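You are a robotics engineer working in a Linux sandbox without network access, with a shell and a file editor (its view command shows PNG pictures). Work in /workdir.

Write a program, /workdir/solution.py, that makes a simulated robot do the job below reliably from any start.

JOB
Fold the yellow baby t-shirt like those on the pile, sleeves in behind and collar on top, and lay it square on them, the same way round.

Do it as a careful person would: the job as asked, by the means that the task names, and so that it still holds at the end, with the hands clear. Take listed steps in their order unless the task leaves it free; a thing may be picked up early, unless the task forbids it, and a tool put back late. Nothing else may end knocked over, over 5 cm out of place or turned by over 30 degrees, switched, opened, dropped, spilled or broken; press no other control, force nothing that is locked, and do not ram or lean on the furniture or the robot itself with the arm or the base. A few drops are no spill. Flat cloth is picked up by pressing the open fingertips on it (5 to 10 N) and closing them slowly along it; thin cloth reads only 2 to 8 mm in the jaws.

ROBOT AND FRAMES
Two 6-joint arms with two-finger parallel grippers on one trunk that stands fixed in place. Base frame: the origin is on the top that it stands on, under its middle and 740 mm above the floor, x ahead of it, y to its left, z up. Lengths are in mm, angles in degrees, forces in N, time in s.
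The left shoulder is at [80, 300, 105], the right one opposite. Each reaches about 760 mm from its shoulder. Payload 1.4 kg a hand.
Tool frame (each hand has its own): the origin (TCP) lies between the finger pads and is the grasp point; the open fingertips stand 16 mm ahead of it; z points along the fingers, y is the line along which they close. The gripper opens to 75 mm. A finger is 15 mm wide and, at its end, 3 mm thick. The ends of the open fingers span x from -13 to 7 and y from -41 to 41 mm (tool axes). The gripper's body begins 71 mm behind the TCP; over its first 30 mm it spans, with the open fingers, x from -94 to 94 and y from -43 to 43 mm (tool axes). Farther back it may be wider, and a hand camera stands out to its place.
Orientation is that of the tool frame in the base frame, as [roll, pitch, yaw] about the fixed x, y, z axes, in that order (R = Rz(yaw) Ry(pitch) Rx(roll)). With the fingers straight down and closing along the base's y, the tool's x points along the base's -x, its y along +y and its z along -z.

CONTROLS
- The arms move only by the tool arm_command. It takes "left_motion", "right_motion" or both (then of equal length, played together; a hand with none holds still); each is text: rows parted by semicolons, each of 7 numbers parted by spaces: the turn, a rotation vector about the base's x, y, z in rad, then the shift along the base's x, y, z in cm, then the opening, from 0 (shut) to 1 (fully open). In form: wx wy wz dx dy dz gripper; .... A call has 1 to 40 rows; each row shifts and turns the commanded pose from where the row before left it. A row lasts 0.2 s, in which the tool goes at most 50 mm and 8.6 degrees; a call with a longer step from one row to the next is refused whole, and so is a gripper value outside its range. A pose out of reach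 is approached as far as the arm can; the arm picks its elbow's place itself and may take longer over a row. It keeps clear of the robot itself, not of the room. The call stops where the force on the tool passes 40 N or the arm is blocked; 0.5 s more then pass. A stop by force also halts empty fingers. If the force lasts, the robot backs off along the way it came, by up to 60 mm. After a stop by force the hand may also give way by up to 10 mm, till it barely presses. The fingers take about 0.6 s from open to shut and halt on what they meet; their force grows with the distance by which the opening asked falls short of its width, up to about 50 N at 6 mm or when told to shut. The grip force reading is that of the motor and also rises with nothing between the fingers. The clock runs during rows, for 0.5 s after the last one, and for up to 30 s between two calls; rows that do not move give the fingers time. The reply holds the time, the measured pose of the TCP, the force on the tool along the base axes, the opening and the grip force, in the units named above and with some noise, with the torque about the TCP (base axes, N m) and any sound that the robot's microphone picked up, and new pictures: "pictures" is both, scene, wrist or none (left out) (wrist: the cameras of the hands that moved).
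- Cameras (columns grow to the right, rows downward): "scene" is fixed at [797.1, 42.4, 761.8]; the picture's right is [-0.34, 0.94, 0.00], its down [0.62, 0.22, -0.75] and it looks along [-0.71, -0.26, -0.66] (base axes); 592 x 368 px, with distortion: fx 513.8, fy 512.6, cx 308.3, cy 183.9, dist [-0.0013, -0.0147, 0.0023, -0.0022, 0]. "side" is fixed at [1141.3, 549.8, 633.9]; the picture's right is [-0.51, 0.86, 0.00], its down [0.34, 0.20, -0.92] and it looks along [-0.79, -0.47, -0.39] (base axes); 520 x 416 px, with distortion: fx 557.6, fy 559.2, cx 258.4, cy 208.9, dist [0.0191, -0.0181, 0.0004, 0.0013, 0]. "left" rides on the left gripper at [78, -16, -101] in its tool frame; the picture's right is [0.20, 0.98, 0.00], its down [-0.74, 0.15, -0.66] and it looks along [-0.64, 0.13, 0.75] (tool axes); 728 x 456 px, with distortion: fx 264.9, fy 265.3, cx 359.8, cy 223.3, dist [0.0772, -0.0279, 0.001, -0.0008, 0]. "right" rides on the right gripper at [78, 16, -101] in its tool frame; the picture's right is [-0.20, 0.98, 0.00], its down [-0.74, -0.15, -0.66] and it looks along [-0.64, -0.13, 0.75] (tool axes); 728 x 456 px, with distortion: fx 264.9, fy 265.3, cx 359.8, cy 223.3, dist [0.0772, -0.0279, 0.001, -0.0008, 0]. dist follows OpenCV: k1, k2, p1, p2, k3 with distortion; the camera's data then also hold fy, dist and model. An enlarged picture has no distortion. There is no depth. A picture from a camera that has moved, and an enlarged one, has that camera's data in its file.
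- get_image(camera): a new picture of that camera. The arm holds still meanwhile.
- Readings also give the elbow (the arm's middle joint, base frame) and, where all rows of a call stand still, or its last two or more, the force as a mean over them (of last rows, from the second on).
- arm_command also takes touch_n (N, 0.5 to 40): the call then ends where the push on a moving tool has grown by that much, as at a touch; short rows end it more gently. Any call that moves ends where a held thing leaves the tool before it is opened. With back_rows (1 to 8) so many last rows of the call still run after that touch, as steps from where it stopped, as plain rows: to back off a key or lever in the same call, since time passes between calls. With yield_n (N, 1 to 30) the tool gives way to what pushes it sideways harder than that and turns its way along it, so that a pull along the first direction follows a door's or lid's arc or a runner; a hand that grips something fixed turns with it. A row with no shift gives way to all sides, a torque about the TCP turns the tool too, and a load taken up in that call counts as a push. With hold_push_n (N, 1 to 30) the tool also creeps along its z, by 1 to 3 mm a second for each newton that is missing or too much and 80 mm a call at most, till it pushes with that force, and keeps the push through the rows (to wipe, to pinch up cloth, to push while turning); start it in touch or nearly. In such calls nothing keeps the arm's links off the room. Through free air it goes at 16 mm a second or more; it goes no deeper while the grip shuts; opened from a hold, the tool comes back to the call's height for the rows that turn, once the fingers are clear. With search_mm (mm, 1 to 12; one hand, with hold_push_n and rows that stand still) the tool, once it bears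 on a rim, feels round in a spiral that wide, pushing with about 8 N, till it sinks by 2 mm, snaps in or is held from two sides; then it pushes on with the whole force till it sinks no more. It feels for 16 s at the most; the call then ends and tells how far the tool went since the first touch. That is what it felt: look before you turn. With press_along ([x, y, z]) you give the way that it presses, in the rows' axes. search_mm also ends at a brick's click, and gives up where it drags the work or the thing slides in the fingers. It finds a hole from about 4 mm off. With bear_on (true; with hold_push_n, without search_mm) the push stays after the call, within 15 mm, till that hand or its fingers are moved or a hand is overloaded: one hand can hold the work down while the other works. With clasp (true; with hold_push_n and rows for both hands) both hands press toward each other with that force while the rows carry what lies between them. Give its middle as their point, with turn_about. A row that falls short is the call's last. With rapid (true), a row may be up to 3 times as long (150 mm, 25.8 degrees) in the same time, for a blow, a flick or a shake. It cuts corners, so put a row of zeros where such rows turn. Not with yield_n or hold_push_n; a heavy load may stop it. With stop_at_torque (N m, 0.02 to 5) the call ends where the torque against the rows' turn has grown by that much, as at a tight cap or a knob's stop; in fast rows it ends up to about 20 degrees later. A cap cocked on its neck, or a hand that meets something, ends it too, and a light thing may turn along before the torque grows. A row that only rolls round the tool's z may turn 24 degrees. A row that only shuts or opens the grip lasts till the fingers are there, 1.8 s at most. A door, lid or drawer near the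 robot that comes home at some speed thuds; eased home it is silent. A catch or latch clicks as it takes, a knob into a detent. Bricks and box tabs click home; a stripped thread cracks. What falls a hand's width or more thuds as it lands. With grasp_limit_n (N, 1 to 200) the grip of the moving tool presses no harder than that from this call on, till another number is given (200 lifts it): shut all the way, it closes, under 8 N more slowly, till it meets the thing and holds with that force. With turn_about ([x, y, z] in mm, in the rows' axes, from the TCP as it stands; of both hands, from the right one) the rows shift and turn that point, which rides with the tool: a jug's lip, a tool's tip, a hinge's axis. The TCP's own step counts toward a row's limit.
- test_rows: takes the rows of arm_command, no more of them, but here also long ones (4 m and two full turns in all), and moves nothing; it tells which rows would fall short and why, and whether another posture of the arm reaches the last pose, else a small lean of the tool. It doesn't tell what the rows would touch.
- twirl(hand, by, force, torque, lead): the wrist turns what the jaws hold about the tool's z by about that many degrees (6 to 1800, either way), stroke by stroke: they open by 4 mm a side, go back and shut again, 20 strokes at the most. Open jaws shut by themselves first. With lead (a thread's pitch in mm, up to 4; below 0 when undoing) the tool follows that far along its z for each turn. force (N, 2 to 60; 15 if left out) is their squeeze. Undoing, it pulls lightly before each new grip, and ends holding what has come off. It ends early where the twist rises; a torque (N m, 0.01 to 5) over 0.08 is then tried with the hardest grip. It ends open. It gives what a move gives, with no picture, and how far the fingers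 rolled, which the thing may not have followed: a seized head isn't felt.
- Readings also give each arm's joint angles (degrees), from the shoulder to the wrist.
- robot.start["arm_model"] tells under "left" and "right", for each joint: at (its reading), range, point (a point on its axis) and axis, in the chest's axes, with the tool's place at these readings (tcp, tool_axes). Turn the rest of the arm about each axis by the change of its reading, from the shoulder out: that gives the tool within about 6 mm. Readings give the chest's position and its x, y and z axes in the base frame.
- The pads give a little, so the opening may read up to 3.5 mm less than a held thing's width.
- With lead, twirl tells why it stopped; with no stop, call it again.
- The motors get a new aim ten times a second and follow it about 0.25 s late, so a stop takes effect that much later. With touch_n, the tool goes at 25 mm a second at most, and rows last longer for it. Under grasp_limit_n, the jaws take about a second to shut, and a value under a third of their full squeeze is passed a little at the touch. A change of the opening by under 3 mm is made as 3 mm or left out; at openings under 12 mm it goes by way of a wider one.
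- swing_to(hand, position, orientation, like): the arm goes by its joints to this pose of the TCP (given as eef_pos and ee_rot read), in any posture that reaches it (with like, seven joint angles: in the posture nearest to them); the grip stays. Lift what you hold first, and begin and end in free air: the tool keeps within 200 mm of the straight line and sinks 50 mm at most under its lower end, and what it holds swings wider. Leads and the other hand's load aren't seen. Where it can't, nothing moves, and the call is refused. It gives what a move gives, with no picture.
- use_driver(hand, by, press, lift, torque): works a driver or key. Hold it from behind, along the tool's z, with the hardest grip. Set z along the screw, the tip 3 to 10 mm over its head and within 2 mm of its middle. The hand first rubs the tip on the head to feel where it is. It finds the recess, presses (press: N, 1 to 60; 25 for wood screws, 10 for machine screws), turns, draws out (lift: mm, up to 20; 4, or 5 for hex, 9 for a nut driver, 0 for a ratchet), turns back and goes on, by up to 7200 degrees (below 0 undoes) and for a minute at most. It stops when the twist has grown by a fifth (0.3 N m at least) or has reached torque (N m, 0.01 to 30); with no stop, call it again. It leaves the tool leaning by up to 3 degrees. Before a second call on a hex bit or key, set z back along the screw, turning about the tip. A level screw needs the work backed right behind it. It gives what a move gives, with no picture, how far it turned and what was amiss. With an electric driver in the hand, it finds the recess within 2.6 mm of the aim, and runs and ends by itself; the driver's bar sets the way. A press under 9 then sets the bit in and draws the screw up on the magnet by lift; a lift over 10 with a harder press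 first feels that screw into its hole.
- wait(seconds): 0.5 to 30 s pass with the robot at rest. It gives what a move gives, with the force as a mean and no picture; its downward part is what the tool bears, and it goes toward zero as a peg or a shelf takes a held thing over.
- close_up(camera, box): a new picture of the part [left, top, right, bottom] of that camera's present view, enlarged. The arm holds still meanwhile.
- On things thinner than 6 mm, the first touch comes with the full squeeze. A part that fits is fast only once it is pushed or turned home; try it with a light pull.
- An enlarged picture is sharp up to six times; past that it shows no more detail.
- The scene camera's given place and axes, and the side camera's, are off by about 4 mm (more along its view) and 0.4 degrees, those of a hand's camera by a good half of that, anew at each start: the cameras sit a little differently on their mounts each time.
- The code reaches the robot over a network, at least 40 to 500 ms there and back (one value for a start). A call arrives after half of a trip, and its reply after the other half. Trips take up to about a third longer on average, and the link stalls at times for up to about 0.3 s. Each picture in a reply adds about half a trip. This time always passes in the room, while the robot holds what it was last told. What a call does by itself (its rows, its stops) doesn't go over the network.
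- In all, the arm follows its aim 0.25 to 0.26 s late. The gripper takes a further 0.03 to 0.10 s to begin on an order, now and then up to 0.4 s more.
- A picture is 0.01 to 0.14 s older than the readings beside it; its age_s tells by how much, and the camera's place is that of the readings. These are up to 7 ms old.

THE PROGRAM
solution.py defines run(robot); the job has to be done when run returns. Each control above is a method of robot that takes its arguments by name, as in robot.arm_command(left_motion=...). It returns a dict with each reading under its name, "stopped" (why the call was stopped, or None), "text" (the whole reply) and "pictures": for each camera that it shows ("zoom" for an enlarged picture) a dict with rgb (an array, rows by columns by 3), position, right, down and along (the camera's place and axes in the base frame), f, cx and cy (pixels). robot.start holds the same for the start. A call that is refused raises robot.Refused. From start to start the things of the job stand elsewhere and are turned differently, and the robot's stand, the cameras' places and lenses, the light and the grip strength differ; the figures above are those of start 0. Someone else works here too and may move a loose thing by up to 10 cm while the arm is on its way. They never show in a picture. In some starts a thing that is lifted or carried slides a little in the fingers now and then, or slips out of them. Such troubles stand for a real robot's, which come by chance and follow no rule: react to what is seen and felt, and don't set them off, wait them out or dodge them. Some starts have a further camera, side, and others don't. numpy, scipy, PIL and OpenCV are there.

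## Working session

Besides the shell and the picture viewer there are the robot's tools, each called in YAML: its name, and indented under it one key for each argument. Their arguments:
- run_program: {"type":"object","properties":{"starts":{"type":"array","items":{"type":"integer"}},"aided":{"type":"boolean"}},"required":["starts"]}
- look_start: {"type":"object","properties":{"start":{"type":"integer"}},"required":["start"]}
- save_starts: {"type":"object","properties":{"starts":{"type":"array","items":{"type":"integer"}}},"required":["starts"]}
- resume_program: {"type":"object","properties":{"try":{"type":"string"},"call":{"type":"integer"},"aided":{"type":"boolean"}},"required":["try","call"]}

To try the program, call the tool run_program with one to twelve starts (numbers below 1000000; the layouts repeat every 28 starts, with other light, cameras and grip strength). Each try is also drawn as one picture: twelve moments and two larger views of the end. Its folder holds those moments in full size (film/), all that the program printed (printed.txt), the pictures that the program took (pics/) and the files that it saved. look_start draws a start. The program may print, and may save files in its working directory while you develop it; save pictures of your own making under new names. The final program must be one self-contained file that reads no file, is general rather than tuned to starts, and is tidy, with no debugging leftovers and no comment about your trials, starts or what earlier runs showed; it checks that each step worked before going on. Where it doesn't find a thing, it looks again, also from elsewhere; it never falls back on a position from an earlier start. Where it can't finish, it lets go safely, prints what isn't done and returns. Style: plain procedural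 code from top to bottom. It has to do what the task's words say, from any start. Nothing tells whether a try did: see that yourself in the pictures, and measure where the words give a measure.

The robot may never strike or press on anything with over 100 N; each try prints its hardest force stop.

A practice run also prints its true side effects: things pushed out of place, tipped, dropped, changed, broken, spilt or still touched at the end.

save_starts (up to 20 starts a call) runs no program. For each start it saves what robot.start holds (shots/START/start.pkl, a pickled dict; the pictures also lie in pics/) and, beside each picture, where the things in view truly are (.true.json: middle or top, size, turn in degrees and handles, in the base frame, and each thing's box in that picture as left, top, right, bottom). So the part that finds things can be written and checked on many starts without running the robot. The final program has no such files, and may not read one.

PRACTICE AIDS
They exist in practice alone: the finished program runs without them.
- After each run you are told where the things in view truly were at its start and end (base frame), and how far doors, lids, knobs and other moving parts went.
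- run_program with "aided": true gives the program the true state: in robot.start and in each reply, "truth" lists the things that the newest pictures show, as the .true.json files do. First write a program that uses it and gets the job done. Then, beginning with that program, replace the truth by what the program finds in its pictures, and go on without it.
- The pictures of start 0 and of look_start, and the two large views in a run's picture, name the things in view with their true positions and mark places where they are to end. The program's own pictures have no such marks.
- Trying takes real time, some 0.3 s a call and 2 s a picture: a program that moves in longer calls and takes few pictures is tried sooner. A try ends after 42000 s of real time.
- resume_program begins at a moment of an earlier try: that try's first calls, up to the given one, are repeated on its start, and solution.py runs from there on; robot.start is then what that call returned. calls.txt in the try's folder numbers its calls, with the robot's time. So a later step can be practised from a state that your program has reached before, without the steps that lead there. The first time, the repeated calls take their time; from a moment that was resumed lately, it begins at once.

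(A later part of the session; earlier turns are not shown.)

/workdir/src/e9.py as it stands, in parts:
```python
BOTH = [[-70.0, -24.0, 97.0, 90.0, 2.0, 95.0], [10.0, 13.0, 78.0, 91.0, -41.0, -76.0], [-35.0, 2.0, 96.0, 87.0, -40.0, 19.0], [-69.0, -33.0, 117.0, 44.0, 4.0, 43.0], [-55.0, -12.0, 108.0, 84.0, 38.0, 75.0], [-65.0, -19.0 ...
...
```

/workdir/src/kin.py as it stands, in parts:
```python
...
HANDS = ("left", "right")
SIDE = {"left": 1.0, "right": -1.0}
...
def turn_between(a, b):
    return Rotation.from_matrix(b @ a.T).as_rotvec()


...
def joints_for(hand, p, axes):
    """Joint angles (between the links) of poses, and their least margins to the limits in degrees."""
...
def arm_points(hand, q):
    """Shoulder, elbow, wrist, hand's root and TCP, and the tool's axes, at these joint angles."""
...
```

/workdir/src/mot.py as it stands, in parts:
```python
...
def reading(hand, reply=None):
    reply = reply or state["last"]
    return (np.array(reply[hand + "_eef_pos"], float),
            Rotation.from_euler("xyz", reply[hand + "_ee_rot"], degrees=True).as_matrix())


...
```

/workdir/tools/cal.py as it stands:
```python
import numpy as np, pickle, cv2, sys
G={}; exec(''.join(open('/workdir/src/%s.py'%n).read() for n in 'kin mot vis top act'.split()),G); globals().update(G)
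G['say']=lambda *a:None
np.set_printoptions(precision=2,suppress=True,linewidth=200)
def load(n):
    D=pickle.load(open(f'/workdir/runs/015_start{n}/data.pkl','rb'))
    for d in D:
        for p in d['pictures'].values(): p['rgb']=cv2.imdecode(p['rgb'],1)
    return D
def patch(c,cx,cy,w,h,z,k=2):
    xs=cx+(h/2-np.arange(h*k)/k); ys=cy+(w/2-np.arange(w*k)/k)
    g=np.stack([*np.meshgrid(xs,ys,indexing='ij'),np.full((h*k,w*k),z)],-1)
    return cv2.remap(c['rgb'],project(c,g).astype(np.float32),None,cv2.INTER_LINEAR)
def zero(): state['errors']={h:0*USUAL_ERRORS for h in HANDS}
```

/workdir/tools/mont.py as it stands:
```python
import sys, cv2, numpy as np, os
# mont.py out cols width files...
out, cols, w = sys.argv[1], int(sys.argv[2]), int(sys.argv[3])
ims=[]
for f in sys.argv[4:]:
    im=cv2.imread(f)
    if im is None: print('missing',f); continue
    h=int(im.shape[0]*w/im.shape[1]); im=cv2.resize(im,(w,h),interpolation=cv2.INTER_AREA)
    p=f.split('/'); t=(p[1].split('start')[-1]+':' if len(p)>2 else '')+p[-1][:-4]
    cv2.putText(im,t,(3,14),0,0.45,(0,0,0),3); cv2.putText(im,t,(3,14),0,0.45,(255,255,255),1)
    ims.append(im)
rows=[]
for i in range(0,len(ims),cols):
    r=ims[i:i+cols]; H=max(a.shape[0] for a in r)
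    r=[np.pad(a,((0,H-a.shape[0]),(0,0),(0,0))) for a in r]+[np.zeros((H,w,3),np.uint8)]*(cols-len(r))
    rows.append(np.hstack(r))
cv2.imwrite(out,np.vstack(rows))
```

```bash
cd /workdir/runs/016_start6; cut -c1-230 log.txt; ls . pics; python3 ../../tools/mont.py ../../view/a.png 3 660 top*.png
```

```text
  t84.5 real9 n3 l [299  23 491] F[ 1 -1  4] w0.0 | r [ 332 -221  407] F[1 0 1] w0.0 {'rapid': True}  
KEPT 1 turn area 58421 {'top_z': 32.0, 'own_corners': [[384, -15, 10], [374, -267, 12], [208, -335, 15], [196, 47, 1]], 'lies_open': 0.65, 'neck': [252, -151, 6]}
turn cost 13.412495547616976
  t88.6 real16 n14 l [375 -27  81] F[-5  5 -1] w50.4 | r [ 361 -255   77] F[-1  0  2] w50.2 {'rapid': True}  
close look left [377.  -25.2] [6. 2.] 0.01
close look right [ 365.9 -259.9] [ 2. -6.] 0.01
  t90.2 real20 n3 l [371 -18   4] F[ 3 -4  0] w50.4 | r [ 364 -262    7] F[0 0 1] w50.2   
  t93.1 real43 n8 l [365 -31  -3] F[ 4  0 14] w2.2 | r [ 356 -254   -7] F[ 4 -1 11] w2.1 {'hold_push_n': 7.0}  
  t100.6 real102 n33 l [403   8  54] F[ 0 -2  0] w24.2 | r [188  31  63] F[ 0  0 -1] w24.2   
turn ok True
  t105.9 real115 n22 l [291  27 503] F[-1  0 -5] w0.0 | r [ 330 -229  403] F[-1  0 -3] w0.0 {'rapid': True}  
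KEPT 2 hem area 43005 {'top_z': 51.0, 'own_corners': [[399, -13, 21], [181, -2, 26], [136, -164, 12], [453, -169, 1]], 'lies_open': 0.52, 'neck': [268, -123, 2]}
hem cost 33.91605440677654
  t110.7 real123 n17 l [169  -6  72] F[-1  2  0] w50.2 | r [402   2  83] F[-5 -3 -2] w49.8 {'rapid': True}  
close look left [170.4  -5.7] [1. 4.] 0.04
close look right [409.    0.8] [7. 4.] 0.01
  t112.2 real127 n3 l [168  -3   6] F[0 0 1] w50.2 | r [407  -1  11] F[0 0 2] w49.8   
  t114.5 real148 n8 l [177 -23  -2] F[-2  4 10] w3.0 | r [399  -2  -1] F[4 2 7] w2.9 {'hold_push_n': 7.0}  
  t123.4 real229 n40 l [167   1  15] F[ 0 -2 -1] w23.8 | r [ 161 -214   10] F[-1 -1 -1] w23.8   
  t125.2 real241 n5 l [142   4  62] F[ 0 -1  1] w23.8 | r [ 138 -213   59] F[ 1  0 -1] w23.8   
hem ok True
  t128.8 real245 n13 l [304  17 503] F[-1  1 -2] w0.0 | r [ 332 -223  409] F[ 0  0 -3] w0.0 {'rapid': True}  
KEPT 3 side area 74574 {'top_z': 33.0, 'own_corners': [[128, -209, 25], [137, -6, 16], [392, 37, 7], [301, -263, 1]], 'lies_open': 0.81, 'neck': [431, -142, 2]}
side cost 16.98656295854324
  t130.5 real249 n26 l [310  25 499] F[ 0 -1  0] w0.0 | r [ 336 -242  388] F[1 0 3] w0.0 {'rapid': True}  left hand out of reach, approached as far as the arm can: row 1 (row 1: joint 4 at its end (1 is at the shoulder); short by 
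  t131.6 real250 n1 l [310  28 494] F[ 0  0 -1] w38.1   left hand out of reach, approached as far as the arm can: row 1 (row 1: joint 4 at its end (1 is at the shoulder); short by 39.0 mm and 0.0 degrees)
  t133.0 real251 n1 r [ 351 -262  403] F[-1  2 -2] w38.1   right hand out of reach, approached as far as the arm can: row 1 (row 1: joint 4 at its end (1 is at the shoulder); short by 16.0 mm and 0.0 degrees)
  t138.9 real257 n26 l [382  40  78] F[-5  3 -2] w44.0 | r [176  20  78] F[-1 -2  1] w44.0 {'rapid': True}  
close look left [379.   37.7] [7. 3.] 0.02
close look right [177.8  18.7] [-3.  1.] 0.0
  t140.5 real262 n3 l [374  39   7] F[-1  0  1] w44.0 | r [178  14   8] F[0 0 1] w44.0   
  t142.8 real282 n8 l [371  23  -3] F[-1  4  7] w4.5 | r [178   7  -2] F[0 2 8] w3.7 {'hold_push_n': 7.0}  
  t147.7 real330 n19 l [ 372 -114   81] F[-2  7 -1] w24.5 | r [168 -36  71] F[-1 -1 -2] w24.2   
side ok True
  t153.6 real341 n25 l [296  28 494] F[ 1 -1  3] w0.0 | r [ 331 -225  403] F[-1  0 -4] w0.0 {'rapid': True}  
KEPT 4 side area 54259 {'top_z': 45.0, 'own_corners': [[135, -131, 2], [132, -29, 20], [394, -80, 23], [342, -250, 7]], 'lies_open': 0.61, 'neck': [453, -61, 2]}
side cost 36.83568394464798
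  t158.5 real347 n18 l [ 131 -135   69] F[ 0 -2  2] w44.3 | r [ 322 -241   72] F[0 0 1] w44.5 {'rapid': True}  
close look left [ 135.3 -132.5] [1. 0.] 0.01
close look right [ 323.2 -247.5] [ 2. -4.] 0.0
  t160.0 real350 n3 l [ 132 -129    8] F[0 0 1] w44.3 | r [ 318 -249    7] F[0 0 1] w44.5   
  t162.4 real368 n8 l [ 138 -123    1] F[ 0 -6  7] w2.7 | r [ 324 -234   -3] F[-2 -2  1] w0.0 {'hold_push_n': 7.0}  
  t163.8 real379 n3 l [ 139 -123   40] F[ 0 -1 -1] w39.7 | r [ 335 -234   39] F[ 0  0 -1] w40.0   
side ok False
  t168.8 real387 n21 l [298 310 370] F[0 1 0] w0.0 | r [ 327 -224  409] F[ 0  1 -3] w0.0 {'rapid': True}  
KEPT 5 end area 51369 {'top_z': 45.0, 'own_corners': [[133, -128, 2], [124, -48, 15], [392, -81, 22], [338, -254, 7]], 'lies_open': 0.61, 'neck': [451, -65, 2]}
TRUTH  {'centre': [290, -84, 7], 'top_z': 45.0, 'own_corners': [[133, -128, 2], [124, -48, 15], [392, -81, 22], [338, -254, 7]], 'lies_open': 0.61, 'neck': [451, -65, 2]}
.:
calls.txt
film
film.png
log.txt
pics
printed.txt
replies.txt
solution.py
top01_turn.pkl
top01_turn.png
top02_hem.pkl
top02_hem.png
top03_side.pkl
top03_side.png
top04_side.pkl
top04_side.png
top05_end.pkl
top05_end.png

pics:
050_left.json
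050_left.png
050_right.json
050_right.png
051_left.json
051_left.png
051_right.json
051_right.png
053_left.json
053_left.png
053_right.json
053_right.png
056_left.json
056_left.png
056_right.json
056_right.png
057_left.json
057_left.png
057_right.json
057_right.png
059_left.json
059_left.png
059_right.json
059_right.png
061_left.json
061_left.png
061_right.json
061_right.png
064_left.json
064_left.png
064_right.json
064_right.png
067_left.json
067_left.png
067_right.json
067_right.png
068_left.json
068_left.png
068_right.json
068_right.png
069_left.json
069_left.png
069_right.json
069_right.png
073_left.json
073_left.png
073_right.json
073_right.png
076_left.json
076_left.png
076_right.json
076_right.png
077_left.json
077_left.png
077_right.json
077_right.png
079_left.json
079_left.png
079_right.json
079_right.png
080_left.json
080_left.png
080_right.json
080_right.png
083_left.json
083_left.png
083_right.json
083_right.png
085_left.json
085_left.png
085_right.json
085_right.png
087_side.json
087_side.png
```

View /workdir/view/a.png

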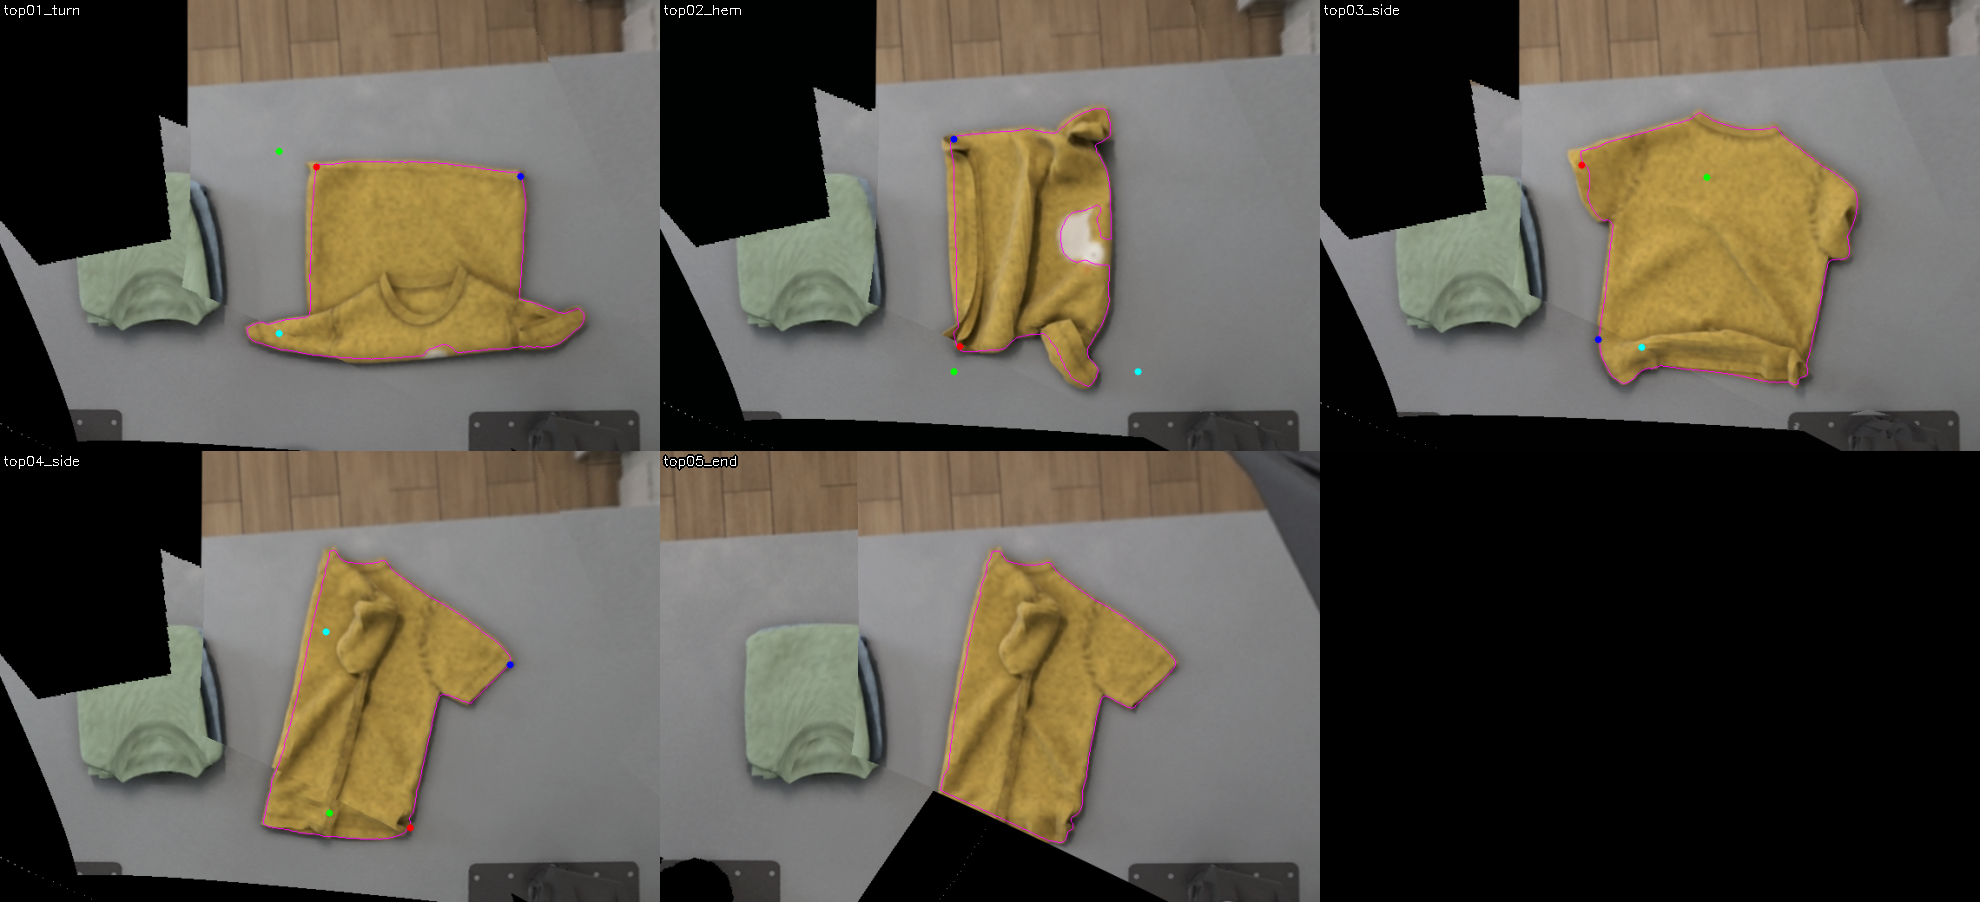

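```bash
cd /workdir; head -c 900 runs/015_start6/calls.txt; echo; grep -n "out of reach" runs/016_start6/replies.txt | cut -c1-400; sed -n 1,25p runs/016_start6/replies.txt | cut -c1-300; python3 tools/mont.py view/a.png 3 660 runs/016_start6/pics/0{79,80,83}_{left,right}.png
```

```text
1 2.1 s arm_command
2 4.8 s arm_command
3 7.1 s arm_command
4 9.6 s arm_command
5 14.7 s arm_command
6 19.8 s arm_command
7 23.2 s arm_command
8 26.1 s arm_command
9 28.7 s arm_command
10 31.2 s arm_command
11 36.1 s arm_command
12 39.8 s arm_command
13 42.9 s arm_command
14 45.1 s arm_command
15 49.0 s arm_command
16 53.7 s arm_command
17 56.2 s arm_command
18 59.3 s arm_command
19 61.8 s arm_command
20 66.6 s arm_command
21 69.3 s arm_command
22 72.4 s arm_command
23 74.9 s arm_command

284:left hand out of reach, approached as far as the arm can: row 1 (row 1: joint 4 at its end (1 is at the shoulder); short by 59.0 mm and 11.0 degrees)
307:left hand out of reach, approached as far as the arm can: row 1 (row 1: joint 4 at its end (1 is at the shoulder); short by 39.0 mm and 0.0 degrees)
337:right hand out of reach, approached as far as the arm can: row 1 (row 1: joint 4 at its end (1 is at the shoulder); short by 16.0 mm and 0.0 degrees)
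time_s: 84.5
left_eef_pos: [288.2, 36.4, 501.6]
left_ee_rot: [-122.9, -31.6, -132.8]
left_wrist_force: [0.6, -0.8, 4.2]
left_mean force: [1.32, -1.02, 3.05]
left_torque: [0.09, -0.01, 0.03]
left_width: 0.0
left_grip_force: 37.8
left_joint angles: [30.1, 3.6, 0.0, 36.7, 81.2, 62.4, 110.5]
left_elbow: [91.1, 282.0, 369.0]
right_eef_pos: [318.4, -226.6, 422.7]
right_ee_rot: [132.9, -29.5, 96.0]
right_wrist_force: [1.0, -0.2, 1.3]
right_mean force: [0.61, -0.13, 1.23]
right_torque: [-0.09, -0.04, 0.0]
right_width: 0.0
right_grip_force: 38.5
right_joint angles: [-12.7, -17.8, 0.0, 70.8, 82.3, 56.5, 98.6]
right_elbow: [1.1, -287.0, 356.2]
left joints allow a turn about the tool's z of: [10.0, 0.0]
right joints allow a turn about the tool's z of: [10.0, -50.0]
chest position: [-0.1, -0.2, 105.1]
chest axes: [[1.0, 0.0, 0.0], [0.0, 1.0, 0.0], [0.0, 0.0, 1.0]] 

time_s: 88.6
```

View /workdir/view/a.png

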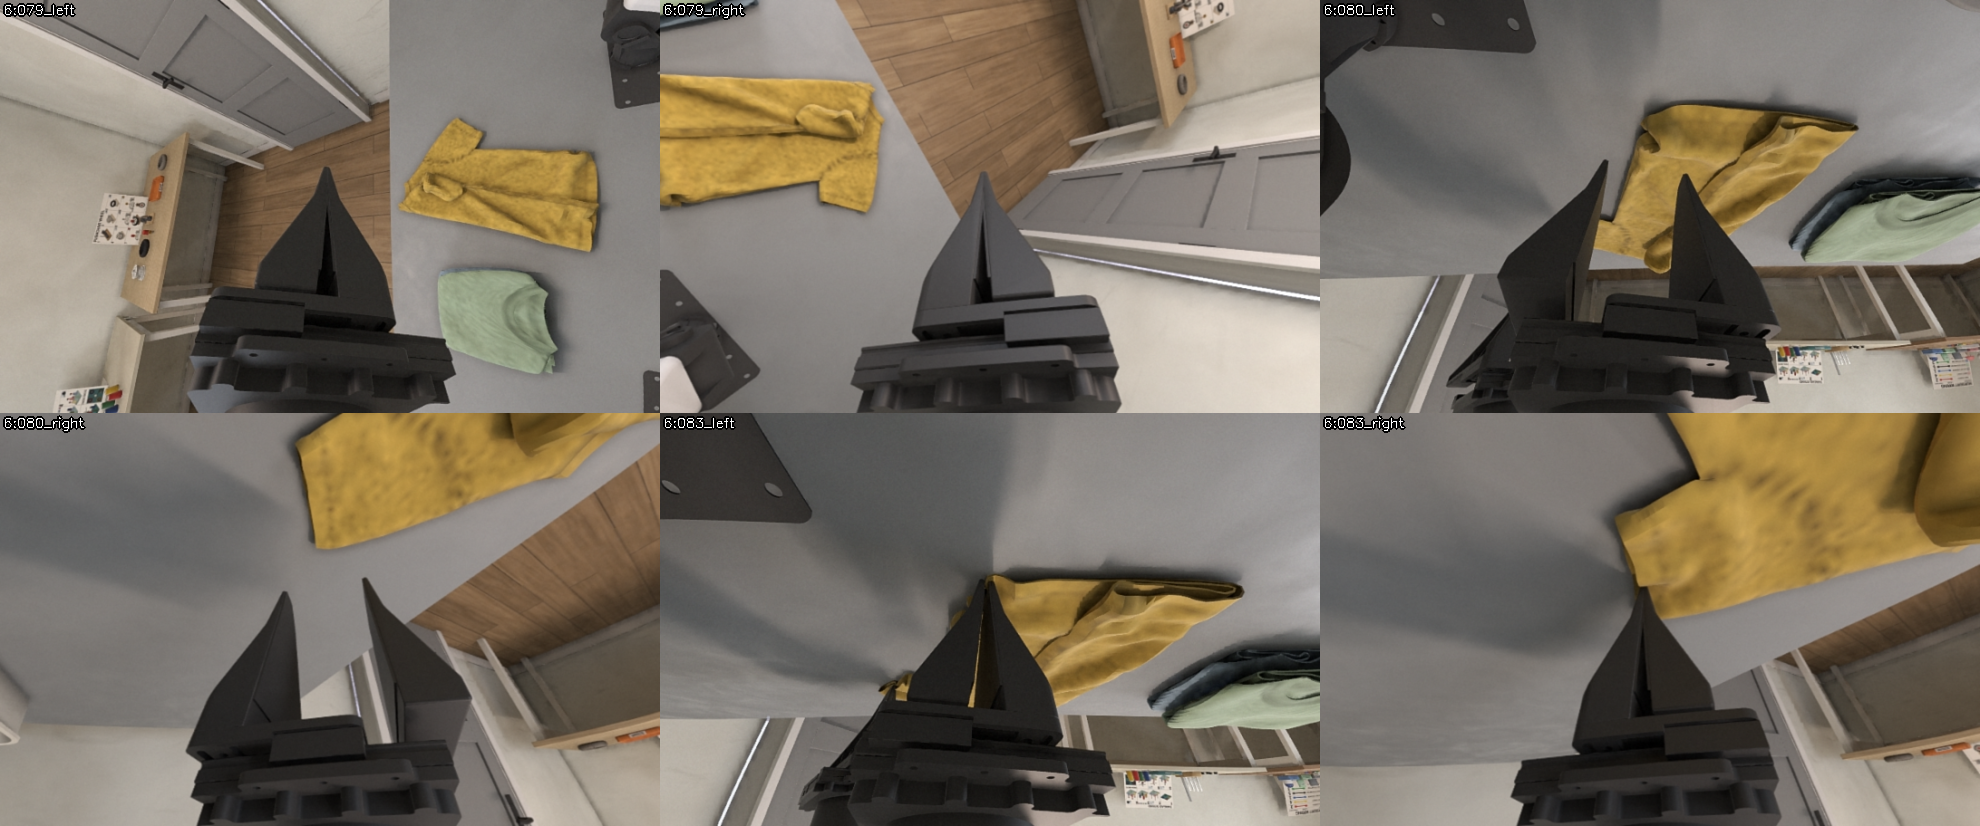

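```bash
cd /workdir; cat > /tmp/a7.py <<'EOF'
exec(open('/workdir/tools/cal.py').read()); exec(open('/workdir/src/e9.py').read())
CAL=([0.0, 0.0, 45.0, 70.0, 0.0, 0.0], [25.0, -10.0, 85.0, 90.0, 0.0, 75.0],[-10.0, -10.0, 85.0, 90.0, 0.0, -20.0], [-25.0, -20.0, 80.0, 75.0, -20.0, -100.0])
zero()
for n in (6,0):
  D=load(n)
  for h in HANDS[:2 if n==6 else 1]:
    cum=0
    for q,d in zip([*CAL,*BOTH],D[1:]):
        q=np.array(q)*[SIDE[h],1,1,1,SIDE[h],SIDE[h]]; P,A=arm_points(h,q); p,a=reading(h,d); e=np.r_[p-P[-1],np.degrees(turn_between(A,a))]; cum=cum+e
        print(h,e.round(1),cum.round(1),(joints_for(h,p,a)[0]-q).round(1))
EOF
python3 /tmp/a7.py; grep -n "aim" old/*.py | head
```

```text
left [-0.6 -2.7 -7.  -0.5  1.1 -0.3] [-0.6 -2.7 -7.  -0.5  1.1 -0.3] [-0.2 -0.2  1.2  0.1 -0.3 -0.4]
left [ 3.9  4.2  8.  -0.2 -1.3  0.3] [ 3.3  1.5  1.  -0.7 -0.2 -0. ] [ 1.   0.7 -2.3  0.5 -0.9  0.5]
left [-5.8 -2.6  0.6 -0.4  0.  -1.8] [-2.6 -1.   1.6 -1.1 -0.2 -1.9] [-0.6 -1.   0.7  0.3 -0.7  1.1]
left [ 1.4  3.6 -9.   1.2  1.3  0.7] [-1.1  2.5 -7.4  0.2  1.1 -1.1] [0.4 0.2 0.8 0.8 0.6 0.2]
left [ 0.1 -4.5  7.9  0.3  0.4  1.2] [-1.  -1.9  0.5  0.4  1.5  0.1] [-0.6  2.  -3.2  1.7  0.3 -1.8]
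left [-2.5  3.  -3.1  0.4 -1.  -0.9] [-3.5  1.1 -2.6  0.9  0.5 -0.8] [ 0.5 -0.3  0.8 -0.4  0.3  1.9]
left [ 1.4 -1.9  4.5  0.7  1.8  0.3] [-2.2 -0.8  2.   1.6  2.3 -0.6] [ 0.1  1.8 -2.3  2.3 -0.4 -0.2]
left [ 0.4  1.7 -3.7  0.5  0.1 -0.4] [-1.7  0.9 -1.7  2.1  2.4 -0.9] [ 0.5 -0.1  0.6 -0.  -0.6  0.6]
left [ 2.1 -3.3 -1.3 -1.3  0.4 -0.7] [ 0.4 -2.4 -3.   0.8  2.8 -1.6] [ 0.5 -0.4 -0.  -1.3 -1.1  1.5]
left [ 0.   3.4  5.1  0.2 -1.5  0.3] [ 0.4  1.   2.1  1.   1.3 -1.3] [-0.8  0.2 -1.2  0.5  1.6  0.9]
left [-2.5 -0.2 -2.2  0.2 -0.4  0.1] [-2.   0.8 -0.1  1.2  0.9 -1.2] [ 0.2 -0.9  1.2 -0.7  0.   0.1]
left [ 2.9 -2.3 -1.1 -0.1 -0.5  1.5] [ 0.8 -1.5 -1.2  1.   0.3  0.2] [-0.6  1.4 -0.8  0.3 -0.2 -2.5]
left [ 0.   2.1  1.3  1.5 -1.3 -0.6] [ 0.8  0.6  0.1  2.5 -0.9 -0.3] [-0.8  0.6 -1.4  2.   1.4  1.3]
left [-1.  -3.4 -1.6 -1.5 -0.5 -0.3] [-0.1 -2.8 -1.5  1.  -1.4 -0.6] [-0.2 -1.   1.4 -1.8 -0.8 -0.2]
right [-1.1 -0.9 -0.5  0.6  0.9  0.3] [-1.1 -0.9 -0.5  0.6  0.9  0.3] [-0.6  0.8 -1.7  1.8  1.   0.1]
right [ 2.2 -4.3  1.3 -0.1 -1.5  0. ] [ 1.1 -5.2  0.8  0.5 -0.6  0.3] [-1.1 -0.3  0.2 -1.2  0.8 -0.9]
right [-0.8  7.4 -1.1  0.9 -0.2  1.5] [ 0.2  2.1 -0.3  1.4 -0.8  1.8] [ 1.1 -0.2  0.5 -0.7  0.9 -0.1]
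right [-0.9 -4.6 -2.2 -0.9  1.  -0.3] [-0.6 -2.4 -2.5  0.5  0.3  1.5] [-0.7  0.4 -0.8  2.   0.  -0.7]
right [ 0.5  4.4  3.   0.   0.1 -1.2] [-0.1  1.9  0.5  0.5  0.3  0.3] [ 0.6  1.3 -1.5  0.2 -0.5  1.7]
right [-2.4 -4.2 -2.4 -0.4 -1.1  0.8] [-2.5 -2.3 -1.9  0.1 -0.7  1.1] [-0.7 -0.3  0.8 -0.3 -0.3 -1.9]
right [ 0.5  2.7  3.1 -0.4  1.5 -0.5] [-2.1  0.4  1.3 -0.4  0.8  0.6] [ 0.1  1.3 -1.5  1.3  0.6  0.6]
right [-1.7 -2.3 -3.2 -0.4  0.1  0.2] [-3.7 -1.9 -1.9 -0.8  1.   0.8] [ 0.1 -0.4  0.6  0.2  0.  -0. ]
right [ 1.3  4.2 -1.2  1.5  0.   1. ] [-2.4  2.3 -3.1  0.7  1.   1.8] [-0.  -0.7  0.3 -1.6  0.9 -1.3]
right [ 4.4  0.9  2.3 -0.7 -1.2 -0.3] [ 2.   3.2 -0.8  0.  -0.2  1.4] [-0.6  0.7 -0.7 -0.1 -0.2 -1.4]
right [-4.1 -4.2  1.3 -0.3 -0.1 -0. ] [-2.  -1.   0.5 -0.2 -0.3  1.4] [-1.3 -0.4 -0.1  1.2 -0.1 -1.5]
right [ 2.2  4.  -1.4  0.5 -0.2 -1.4] [ 0.1  3.  -0.9  0.2 -0.5  0. ] [ 0.9  1.4 -0.9  0.9  0.4  2.8]
right [-2.1 -8.4  0.8 -1.7 -1.3  0.1] [-2.  -5.4 -0.1 -1.5 -1.8  0.1] [ 0.7 -0.7 -0.8  2.8 -1.7 -1.1]
right [ 2.3  5.2  1.4  1.6 -0.4  0.4] [ 0.4 -0.2  1.3  0.2 -2.2  0.5] [-0.2 -0.1 -0.  -1.2  1.1 -0.2]
left [-0.4 -2.9 -0.7 -0.6  0.9 -0.3] [-0.4 -2.9 -0.7 -0.6  0.9 -0.3] [-0.3  0.9 -1.7  1.7 -0.3 -0.5]
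left [ 2.4  4.6  2.5  0.1 -1.5  0.1] [ 2.   1.7  1.8 -0.5 -0.6 -0.2] [ 1.1 -0.2 -0.2 -0.9 -0.8  0.9]
left [-1.3 -1.6 -0.4 -0.8 -0.7 -1.7] [ 0.6  0.2  1.4 -1.3 -1.2 -1.9] [ 0.1 -0.9  0.9 -0.8 -1.2  1.6]
left [-0.7  2.4 -4.8  0.7  1.2 -0.1] [-0.   2.5 -3.4 -0.6 -0.1 -2. ] [ 0.5  0.4 -0.   1.2 -0.4  0.6]
left [-1.4 -4.6  3.2  0.   0.3  1.2] [-1.4 -2.  -0.2 -0.6  0.2 -0.8] [-1.   1.4 -1.6  0.4  0.4 -2.2]
left [-1.5  3.4 -1.8  0.1 -0.9 -0.8] [-2.9  1.4 -2.  -0.5 -0.7 -1.6] [ 0.6 -0.   0.4 -0.1 -0.   1.9]
left [ 1.7 -2.5  2.6  0.2  1.6  0.5] [-1.3 -1.1  0.7 -0.3  0.9 -1.1] [ 0.2  1.5 -1.5  1.3 -0.8 -0.3]
left [-0.6  1.4 -3.   0.3 -0.   0.1] [-1.8  0.3 -2.3  0.1  0.9 -1. ] [-0.1 -0.2  0.6 -0.1  0.2 -0. ]
left [-0.1 -2.   1.  -1.2  0.  -0.4] [-1.9 -1.7 -1.3 -1.2  0.9 -1.4] [ 0.  -0.7 -0.1 -0.5 -0.7  0.5]
left [-3.   0.2  1.8  0.7 -1.2 -0.5] [-4.9 -1.5  0.5 -0.4 -0.3 -1.9] [-2.2  0.  -0.5  0.5  2.2  0.7]
left [ 4.6  2.  -1.3  0.1  0.4 -0. ] [-0.2  0.5 -0.8 -0.4  0.1 -1.9] [-0.1  1.4 -0.9 -0.2  0.2 -0. ]
left [-0.8 -2.  -1.5 -0.4  0.2  1.2] [-1.1 -1.5 -2.3 -0.8  0.3 -0.7] [-0.3  0.9 -0.4  0.8 -0.3 -1.8]
left [ 2.1  3.6 -3.1  1.7 -1.2  0.5] [ 1.   2.1 -5.4  1.  -0.9 -0.2] [-0.6  0.2 -0.3  1.2  2.1  0.7]
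left [-1.5 -2.4  6.2 -1.8 -0.6 -0.8] [-0.4 -0.3  0.8 -0.8 -1.5 -1. ] [ 0.1 -1.1 -0.2 -0.2 -1.2  0.5]
old/act.py:75:        move({hand: [(*aimed(hand), grip) for grip in [opening] * 4 + closing] for hand in spots}, hold_push_n=7.0)
old/act.py:78:        move({hand: [(*aimed(hand), grip) for grip in closing] for hand in spots})
old/act.py:82:    move({hand: [(*aimed(hand), 0.6), (aimed(hand)[0] + 70.0 * UP, aimed(hand)[1])] for hand in hands})
old/act.py:86:    move({hand: [(aimed(hand)[0] + dz * UP, aimed(hand)[1]) for dz in (-70.0, 0.0, -70.0, 0.0)] for hand in hands}, speed=75.0)
old/dbg.py:8:    s = ' | '.join('%s %s err%s F%s w%.1f' % (h[0], np.round(reading(h)[0]).astype(int), np.round(reading(h)[0] - state['aim'][h][0]).astype(int), np.round(r[h + '_wrist_force']).astype(int), width(h)) for h in rows)
old/e1.py:8:    r = move(left=([240,170,150],aim(-30,0)), right=([230,-270,160],aim(0,0)), pictures='both', tag='view')
old/e1.py:13:    r = move(right=([250,-260,110],aim(0,0)), tag='above')
old/e1.py:14:    r = move(right=([250,-260,40],aim(0,0)), tag='down', pictures='wrist', speed=20)
old/e1.py:16:    r = move(right=([330,-200,200],aim(20,20)), left=([250,300,200],aim(-60,40)), tag='lift')
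old/e1.py:17:    r = move(right=([370,-100,450],aim(30,80)), left=([300,200,250],aim(-70,60)), tag='lift', pictures='both')
```

```bash
cd /workdir; grep -n -B2 -A12 'aim"\]' old/mot.py | sed -n 1,70p; cut -c1-170 runs/008_start6/log.txt | sed -n 1,45p
```

```text
18-
19-def aimed(hand):
20:    return shifted(hand, *state["aim"][hand], 1)
21-
22-
23-def width(hand):
24-    return state["last"][hand + "_width"]
25-
26-
27-def begin(robot):
28-    state.clear()
29-    state.update(robot=robot, last=robot.start, offsets={hand: np.zeros(6) for hand in HANDS})
30:    state["aim"] = {hand: reading(hand) for hand in HANDS}
31-    state["grip"] = {hand: 1.0 if width(hand) > 20 else 0.0 for hand in HANDS}
32-
33-
34-def send(rows, **options):
35-    """Plays rows of (turn, shift in mm, opening) and keeps track of the commanded poses."""
36-    text = {hand + "_motion": "; ".join(" ".join("%.4f" % v for v in [*turn, *(shift / 10.0), grip])
37-                                        for turn, shift, grip in steps) for hand, steps in rows.items()}
38-    reply = state["robot"].arm_command(**text, **options)
39-    state["last"] = reply
40-    for hand, steps in rows.items():
41:        p, axes = state["aim"][hand]
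42-        for turn, shift, grip in steps:
43-            p, axes = p + shift, Rotation.from_rotvec(turn).as_matrix() @ axes
44-        state["grip"][hand] = steps[-1][2]
45-        seen = reading(hand)
46-        lost = np.linalg.norm(seen[0] - p) > 30.0 or reply["stopped"] or "hold_push_n" in options
47:        state["aim"][hand] = seen if lost else (p, axes)
48-    log(rows, options, reply)
49-    return reply
50-
51-
52-def move(paths, speed=48.0, rest=0, pictures="none", **options):
53-    """Takes each hand through its poses (position, axes[, opening]); both reach their n-th pose together."""
54-    rapid = speed > 50.0
55-    turn_step = 0.145 * (speed / 50.0 if rapid else 1.0)
56:    now = {hand: (*state["aim"][hand], state["grip"][hand]) for hand in paths}
57-    rows = {hand: [] for hand in paths}
58-    for i in range(max(len(path) for path in paths.values())):
59-        legs = {}
60-        for hand, path in paths.items():
61-            goal = path[min(i, len(path) - 1)]
62-            goal = (*shifted(hand, goal[0], goal[1], -1), goal[2] if len(goal) > 2 else now[hand][2])
63-            legs[hand] = (turn_between(now[hand][1], goal[1]), goal[0] - now[hand][0], goal[2])
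64-            now[hand] = goal
65-        count = max(max(np.linalg.norm(turn) / turn_step, np.linalg.norm(shift) / speed)
66-                    for turn, shift, _ in legs.values())
67-        count = max(1, int(np.ceil(count - 1e-6)))
68-        for hand, (turn, shift, grip) in legs.items():
{'force': 0, 'across': 1, 'shake': 1}
  t2.1 real9 n7 l [457 300 404] err[-1  0 -4] F[ 2 -1  1] w0.0 | r [ 456 -298  402] err[-3  2 -5] F[ 0  0 -2] w0.0 {'rapid': True}  
  t4.6 real19 n8 l [287 452 195] err[0 0 0] F[2 1 2] w0.0 | r [ 287 -453  197] err[ 0 -2  2] F[2 0 0] w0.0 {'rapid': True}  
  t6.6 real26 n6 l [295 243 188] err[0 0 0] F[-2  1 -2] w0.0 | r [ 295 -244  189] err[-1  0  1] F[2 0 2] w0.0 {'rapid': True}  
  t8.9 real35 n7 l [295  84 329] err[-1  1 -3] F[ 0  0 -2] w0.0 | r [297 -84 325] err[ 0 -1 -7] F[-1  0 -2] w0.0 {'rapid': True}  
  t10.6 real40 n4 l [295  36 510] err[1 1 3] F[-2  2 -4] w0.0 | r [ 330 -228  420] err[4 1 1] F[ 0  1 -3] w0.0 {'rapid': True}  
{'left': array([-0.3, -1.1,  1.3, -1.4,  2.2,  0.2]), 'right': array([ 0.9, -1.4,  1.6, -1.7, -0.8, -5. ])} 3.8000000000006935
  t13.1 real47 n2 l [292  33 507] err[0 1 2] F[-1  0 -2] w0.0 | r [ 333 -232  421] err[2 0 0] F[-1  1 -3] w0.0 {'rapid': True}  
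KEPT 1 drag area 18254 {'top_z': 88.0, 'own_corners': [[347, -171, 1], [314, -150, 1], [268, -218, 1], [384, -113, 24]], 'lies_open': 0.25, 'neck': [387, -243, 8]}
  t17.2 real57 n13 l [324 311 292] err[-3 -3 -2] F[1 0 1] w60.0 | r [ 358 -133  149] err[-3  1  3] F[-1  0  1] w59.5 {'rapid': True}  
  t18.3 real61 n2 r [ 353 -141   79] err[-8 -7  2] F[4 2 0] w59.5   
  t19.7 real95 n3 r [ 354 -138   20] err[-8 -5  9] F[ 1  0 19] w59.5   
  t22.6 real300 n4 r [ 351 -132   20] err[-11   2   8] F[ 0  1 18] w9.6   
  t25.3 real529 n10 r [288  -9 431] err[-4  0 -5] F[-1 -1 -4] w9.4 {'rapid': True}  
  t26.8 real646 n4 r [298  -2 447] err[ 7  6 11] F[0 0 0] w9.4 {'rapid': True}  
TRUTH hanging {'centre': [279, -8, 359], 'top_z': 489.0, 'own_corners': [[288, 14, 388], [344, 41, 340], [244, 20, 177], [317, 24, 475]], 'lies_open': 0.13, 'neck': [343,
  t30.8 real927 n15 r [ 285 -365   33] err[-5  3  2] F[1 0 1] w9.1   
  t32.3 real1007 n3 r [ 297 -369   96] err[ 7 -1 -6] F[ 1  0 -1] w45.1   
  t35.2 real1035 n11 l [295  31 506] err[ 2 -1  1] F[-1  0 -4] w0.0 | r [ 332 -233  421] err[ 1  0 -1] F[-1  0 -4] w0.0 {'rapid': True}  
KEPT 2 drag area 30646 {'top_z': 57.0, 'own_corners': [[249, -358, 6], [264, -244, 10], [187, -160, 5], [335, -425, 1]], 'lies_open': 0.35, 'neck': [310, -326, 5]}
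  t40.0 real1045 n17 l [325 310 292] err[-2 -4 -2] F[ 1 -1  2] w59.7 | r [ 190 -186  152] err[-1  3  2] F[ 0 -1  1] w60.2 {'rapid': True}  
  t41.1 real1049 n2 r [ 188 -196   82] err[-4 -8  2] F[0 0 2] w60.2   
  t42.4 real1061 n3 r [ 188 -194   18] err[-4 -5  2] F[0 0 8] w60.3   
  t45.3 real1151 n4 r [ 187 -193   18] err[-5 -5  2] F[0 1 4] w3.5   
  t48.0 real1268 n10 r [288  -9 432] err[-3  1 -1] F[-1 -2 -4] w3.4 {'rapid': True}  
  t49.5 real1326 n4 r [293   0 444] err[ 2 10 12] F[0 0 1] w3.4 {'rapid': True}  
TRUTH hanging {'centre': [298, 2, 241], 'top_z': 461.0, 'own_corners': [[284, -46, 64], [284, 67, 191], [274, 29, 461], [321, 19, 75]], 'lies_open': 0.13, 'neck': [374, -
  t54.2 real1524 n18 r [ 288 -367   33] err[-3  1  2] F[0 1 0] w3.4   
  t55.7 real1576 n3 r [ 296 -368   99] err[ 6 -1 -3] F[ 0  1 -1] w44.6   
  t58.7 real1594 n11 l [294  31 506] err[ 2 -1  1] F[-1  0 -4] w0.0 | r [ 332 -235  420] err[ 1 -2 -2] F[-1  0  0] w0.0 {'rapid': True}  
KEPT 3 ends area 23925 {'top_z': 51.0, 'own_corners': [[271, -142, 2], [267, -123, 49], [302, -391, 21], [282, -39, 1]], 'lies_open': 0.33, 'neck': [322, -236, 3]}
  t63.0 real1604 n14 l [277 -58 147] err[-2 -4  3] F[-1  1  0] w59.8 | r [ 287 -364  153] err[2 2 3] F[ 1 -1  0] w60.5 {'rapid': True}  
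  t64.1 real1608 n2 l [278 -49  78] err[-1  5  3] F[-1  1  1] w59.8 | r [ 276 -359   81] err[-8  7  2] F[ 1 -1  0] w60.5   
  t65.6 real1621 n3 l [276 -48  17] err[-4  6  6] F[-1 -1 14] w59.5 | r [ 278 -360   17] err[-7  6  2] F[-2  0  9] w60.2   
  t67.7 real1694 n4 l [277 -49  18] err[0 0 0] F[-1  0  3] w31.0 | r [ 281 -361   16] err[0 0 0] F[ 0 -1  3] w28.3  stopped in row 2 (left hand): the held thing left the 
  t70.2 real1821 n9 l [373  32 357] err[-5  1 -8] F[ 1 -2  2] w4.2 | r [ 380 -272  368] err[-4 -3 -3] F[-1  0 -2] w4.5 {'rapid': True}  
  t72.6 real1933 n8 l [378  53 365] err[0 0 0] F[ 0 -1  0] w4.2 | r [ 381 -291  370] err[0 0 0] F[ 1 -1  4] w4.5 {'touch_n': 6.0} stopped in row 5 (left hand): the force 
span 345.287837878985
  t74.1 real2003 n4 l [386  45 377] err[ 7 -8 12] F[-1  0  0] w4.2 | r [ 390 -296  373] err[ 9 -5  3] F[0 2 0] w4.5 {'rapid': True}  
TRUTH hanging by two {'centre': [374, -136, 316], 'top_z': 400.0, 'own_corners': [[375, -7, 167], [368, -251, 158], [395, -333, 363], [388, 54, 359]], 'lies_open': 0.23, 
  t77.6 real2186 n13 l [192  54  29] err[1 1 1] F[ 1 -3  0] w4.2 | r [ 206 -290   37] err[ 8 -5  3] F[0 2 1] w4.5   
  t79.3 real2253 n3 l [196  45  99] err[ 5 -8  1] F[ 0  0 -1] w45.0 | r [ 207 -290  105] err[ 9 -5  1] F[-1  1 -2] w44.5   
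  t83.0 real2271 n15 l [295  32 508] err[3 0 3] F[-1  0 -5] w0.0 | r [ 336 -240  422] err[ 5 -7  0] F[-1  1 -3] w0.0 {'rapid': True}  
KEPT 4 pair area 55849 {'top_z': 32.0, 'own_corners': [[384, -15, 10], [374, -267, 12], [208, -335, 15], [196, 47, 1]], 'lies_open': 0.65, 'neck': [252, -151, 6]}
pair (np.float64(0.0), {'left': array([372.3, -25.9]), 'right': array([ 363. , -255.4])}, {'left': (np.float64(-92.32391817049137), 10.0), 'right': (np.float64(87.6760818
```

```bash
cd /workdir; for n in 1 3; do head -1 runs/008_start$n/log.txt; grep -v -e TRUTH -e KEPT runs/008_start$n/log.txt | sed -e 's/real[0-9]* //' -e 's/F\[[^]]*\]//g' -e "s/{'rapid': True}/R/" | cut -c1-140 | sed -n 8,36p; done
```

```text
{'force': 1, 'across': 0, 'shake': 0}
  t16.4 n2 l [286  38 516] err[ 0  1 -2]  w0.0 | r [ 330 -230  420] err[ 3 -3 -2]  w0.0 R  
  t20.1 n8 l [327 313 293] err[ 0 -2 -1]  w60.0 | r [ 297 -108  151] err[0 2 3]  w60.4 R  
  t21.5 n2 r [ 285 -113   78] err[-11  -3   0]  w60.4   
  t23.2 n2 r [ 288 -116   26] err[-9 -6  2]  w60.4   
  t31.4 n8 r [ 287 -117   23] err[0 0 0]  w7.0 {'hold_push_n': 7.0}  
  t34.3 n10 r [296  -3 434] err[ 8  5 -7]  w6.0 R  
  t38.9 n14 r [ 296 -357   33] err[5 9 3]  w6.0   
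  t40.7 n3 r [ 305 -362   97] err[14  4 -4]  w45.0   
  t43.9 n11 l [288  35 520] err[ 2 -2  3]  w0.0 | r [ 336 -223  418] err[ 9  5 -4]  w0.0 R  
  t48.0 n11 l [326 311 293] err[-1 -4 -1]  w60.0 | r [ 241 -128  149] err[9 9 1]  w60.4 R  
  t49.4 n2 r [ 229 -138   77] err[-3  0 -1]  w60.4   
  t51.0 n2 r [ 234 -136   22] err[ 3  1 -2]  w60.4   
  t63.9 n8 r [ 239 -138   19] err[0 0 0]  w5.0 {'hold_push_n': 7.0}  
  t67.0 n10 r [289  -2 432] err[ 1  5 -8]  w3.2 R  
  t71.6 n14 r [ 289 -356   32] err[-2  9  1]  w3.2   
  t73.4 n3 r [ 300 -360   95] err[ 9  5 -6]  w44.8   
  t76.6 n11 l [289  36 519] err[ 2 -1  2]  w0.0 | r [ 325 -221  420] err[-1  6 -2]  w0.0 R  
  t81.5 n14 l [258 -68 154] err[-6 -3  3]  w59.6 | r [ 306 -338  150] err[5 8 1]  w60.0 R  
  t82.8 n2 l [262 -63  85] err[-2  2  4]  w59.6 | r [ 296 -333   78] err[-5 13  1]  w60.0   
  t84.7 n2 l [261 -61  30] err[-3  3  2]  w59.6 | r [ 297 -337   25] err[-4  9  1]  w60.0   
  t93.3 n8 l [260 -67  21] err[0 0 0]  w6.2 | r [ 311 -339   18] err[0 0 0]  w7.0 {'hold_push_n': 7.0}  
  t96.3 n9 l [380  20 370] err[ 4 -3 -9]  w5.6 | r [ 374 -257  370] err[-6 -5 -2]  w6.8 R  
  t98.6 n10 l [380  35 376] err[0 0 0]  w5.6 | r [ 373 -269  371] err[0 0 0]  w6.8 {'touch_n': 6.0} stopped in row 4 (left hand): the force 
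span 307.69622706419915
  t103.3 n15 l [191  36  25] err[ 0  0 -2]  w5.6 | r [ 202 -265   32] err[ 6 -2  1]  w6.8   
  t105.1 n3 l [192  31  91] err[ 1 -5 -6]  w44.6 | r [ 202 -265  102] err[ 6 -2  0]  w44.8   
  t109.2 n15 l [286  41 515] err[ 0  4 -3]  w0.0 | r [ 330 -232  421] err[ 3 -4 -1]  w0.0 R  
pair (np.float64(10.0), {'left': array([201.7,  37.2]), 'right': array([ 188.7, -278.9])}, {'left': (np.float64(-92.35096179070811), 10.0), 
  t115.2 n16 l [195  42 144] err[-4  1 -1]  w60.4 | r [ 184 -283  147] err[ 0 -1  0]  w60.2 R  
{'force': 1, 'across': 1, 'shake': 0}
  t13.5 n2 l [295  38 508] err[ 4  3 -2]  w0.0 | r [ 333 -230  424] err[ 3 -2  4]  w0.0 R  
  t17.1 n11 l [329 313 293] err[ 2 -4  0]  w59.8 | r [ 221 -222  154] err[0 7 1]  w59.4 R  
  t18.2 n2 r [ 217 -228   86] err[-5  1  3]  w59.4   
  t19.4 n2 r [ 217 -228   30] err[-6  1  2]  w59.4   
  t28.4 n8 r [ 220 -232   19] err[0 0 0]  w6.9 {'hold_push_n': 7.0}  
  t31.3 n10 r [286  -1 424] err[-3  3 -8]  w6.7 R  
  t35.1 n14 r [ 290 -359   30] err[-2  6 -3]  w6.7   
  t36.6 n3 r [ 300 -364   95] err[ 9  1 -9]  w44.7   
  t39.7 n11 l [292  36 510] err[1 1 0]  w0.0 | r [ 334 -223  417] err[ 3  5 -2]  w0.0 R  
  t44.5 n17 l [322 314 292] err[-5 -3 -1]  w60.1 | r [ 292 -146  148] err[ 2  6 -1]  w59.2 R  
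  t45.8 n2 r [ 289 -152   77] err[-2  0 -2]  w59.2   
  t47.0 n2 r [ 291 -149   22] err[-1  2 -2]  w59.2   
  t49.6 n8 r [ 299 -145   16] err[0 0 0]  w30.0 {'hold_push_n': 7.0} stopped in row 6 (right hand): the held thing left the tool; the comman
  t52.4 n10 r [287  -1 425] err[-1  3 -4]  w0.0 R  
  t57.0 n18 r [ 289 -367   35] err[-3 -2  2]  w0.0   
  t58.7 n3 r [ 295 -368  100] err[ 4 -3 -3]  w44.5   
  t61.8 n11 l [289  35 511] err[-2  0  1]  w0.0 | r [ 330 -231  419] err[-1 -2  0]  w0.0 R  
  t66.3 n14 l [ 290 -138  150] err[-7 -1  0]  w60.5 | r [ 323 -395  151] err[-2  0  1]  w59.4 R  
  t67.5 n2 l [ 292 -134   79] err[-5  3  0]  w60.5 | r [ 313 -389   81] err[-11   6   2]  w59.4   
  t68.8 n2 l [ 291 -133   24] err[-6  4 -1]  w60.5 | r [ 315 -392   27] err[-10   4   3]  w59.4   
  t72.9 n8 l [ 294 -141   20] err[0 0 0]  w3.1 | r [ 314 -394   17] err[0 0 0]  w4.4 {'hold_push_n': 7.0}  
  t75.5 n9 l [379   4 365] err[ 0 -5 -7]  w2.9 | r [ 382 -242  361] err[-1 -5 -7]  w4.2 R  
  t78.3 n12 l [380  37 366] err[0 0 0]  w2.9 | r [ 388 -273  365] err[0 0 0]  w4.2 {'touch_n': 6.0} stopped in row 7 (left hand): the force 
span 313.257192910666
  t82.5 n15 l [196  36  30] err[ 3 -3  3]  w2.7 | r [ 198 -270   38] err[ 3 -3  0]  w4.2   
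  t84.7 n3 l [195  33  96] err[ 2 -5 -1]  w45.4 | r [ 202 -268  108] err[ 8 -2  0]  w45.4   
  t88.5 n15 l [294  38 509] err[ 3  3 -1]  w0.0 | r [ 335 -233  419] err[ 4 -5  0]  w0.0 R  
pair (np.float64(49.274562336608895), {'left': array([186.1,  31.3]), 'right': array([ 215. , -225.9])}, {'left': (np.float64(-83.5907964376
  t93.8 n17 l [182  38 150] err[-2  2  4]  w60.1 | r [ 212 -232  155] err[ 0 -2  1]  w59.4 R  
```

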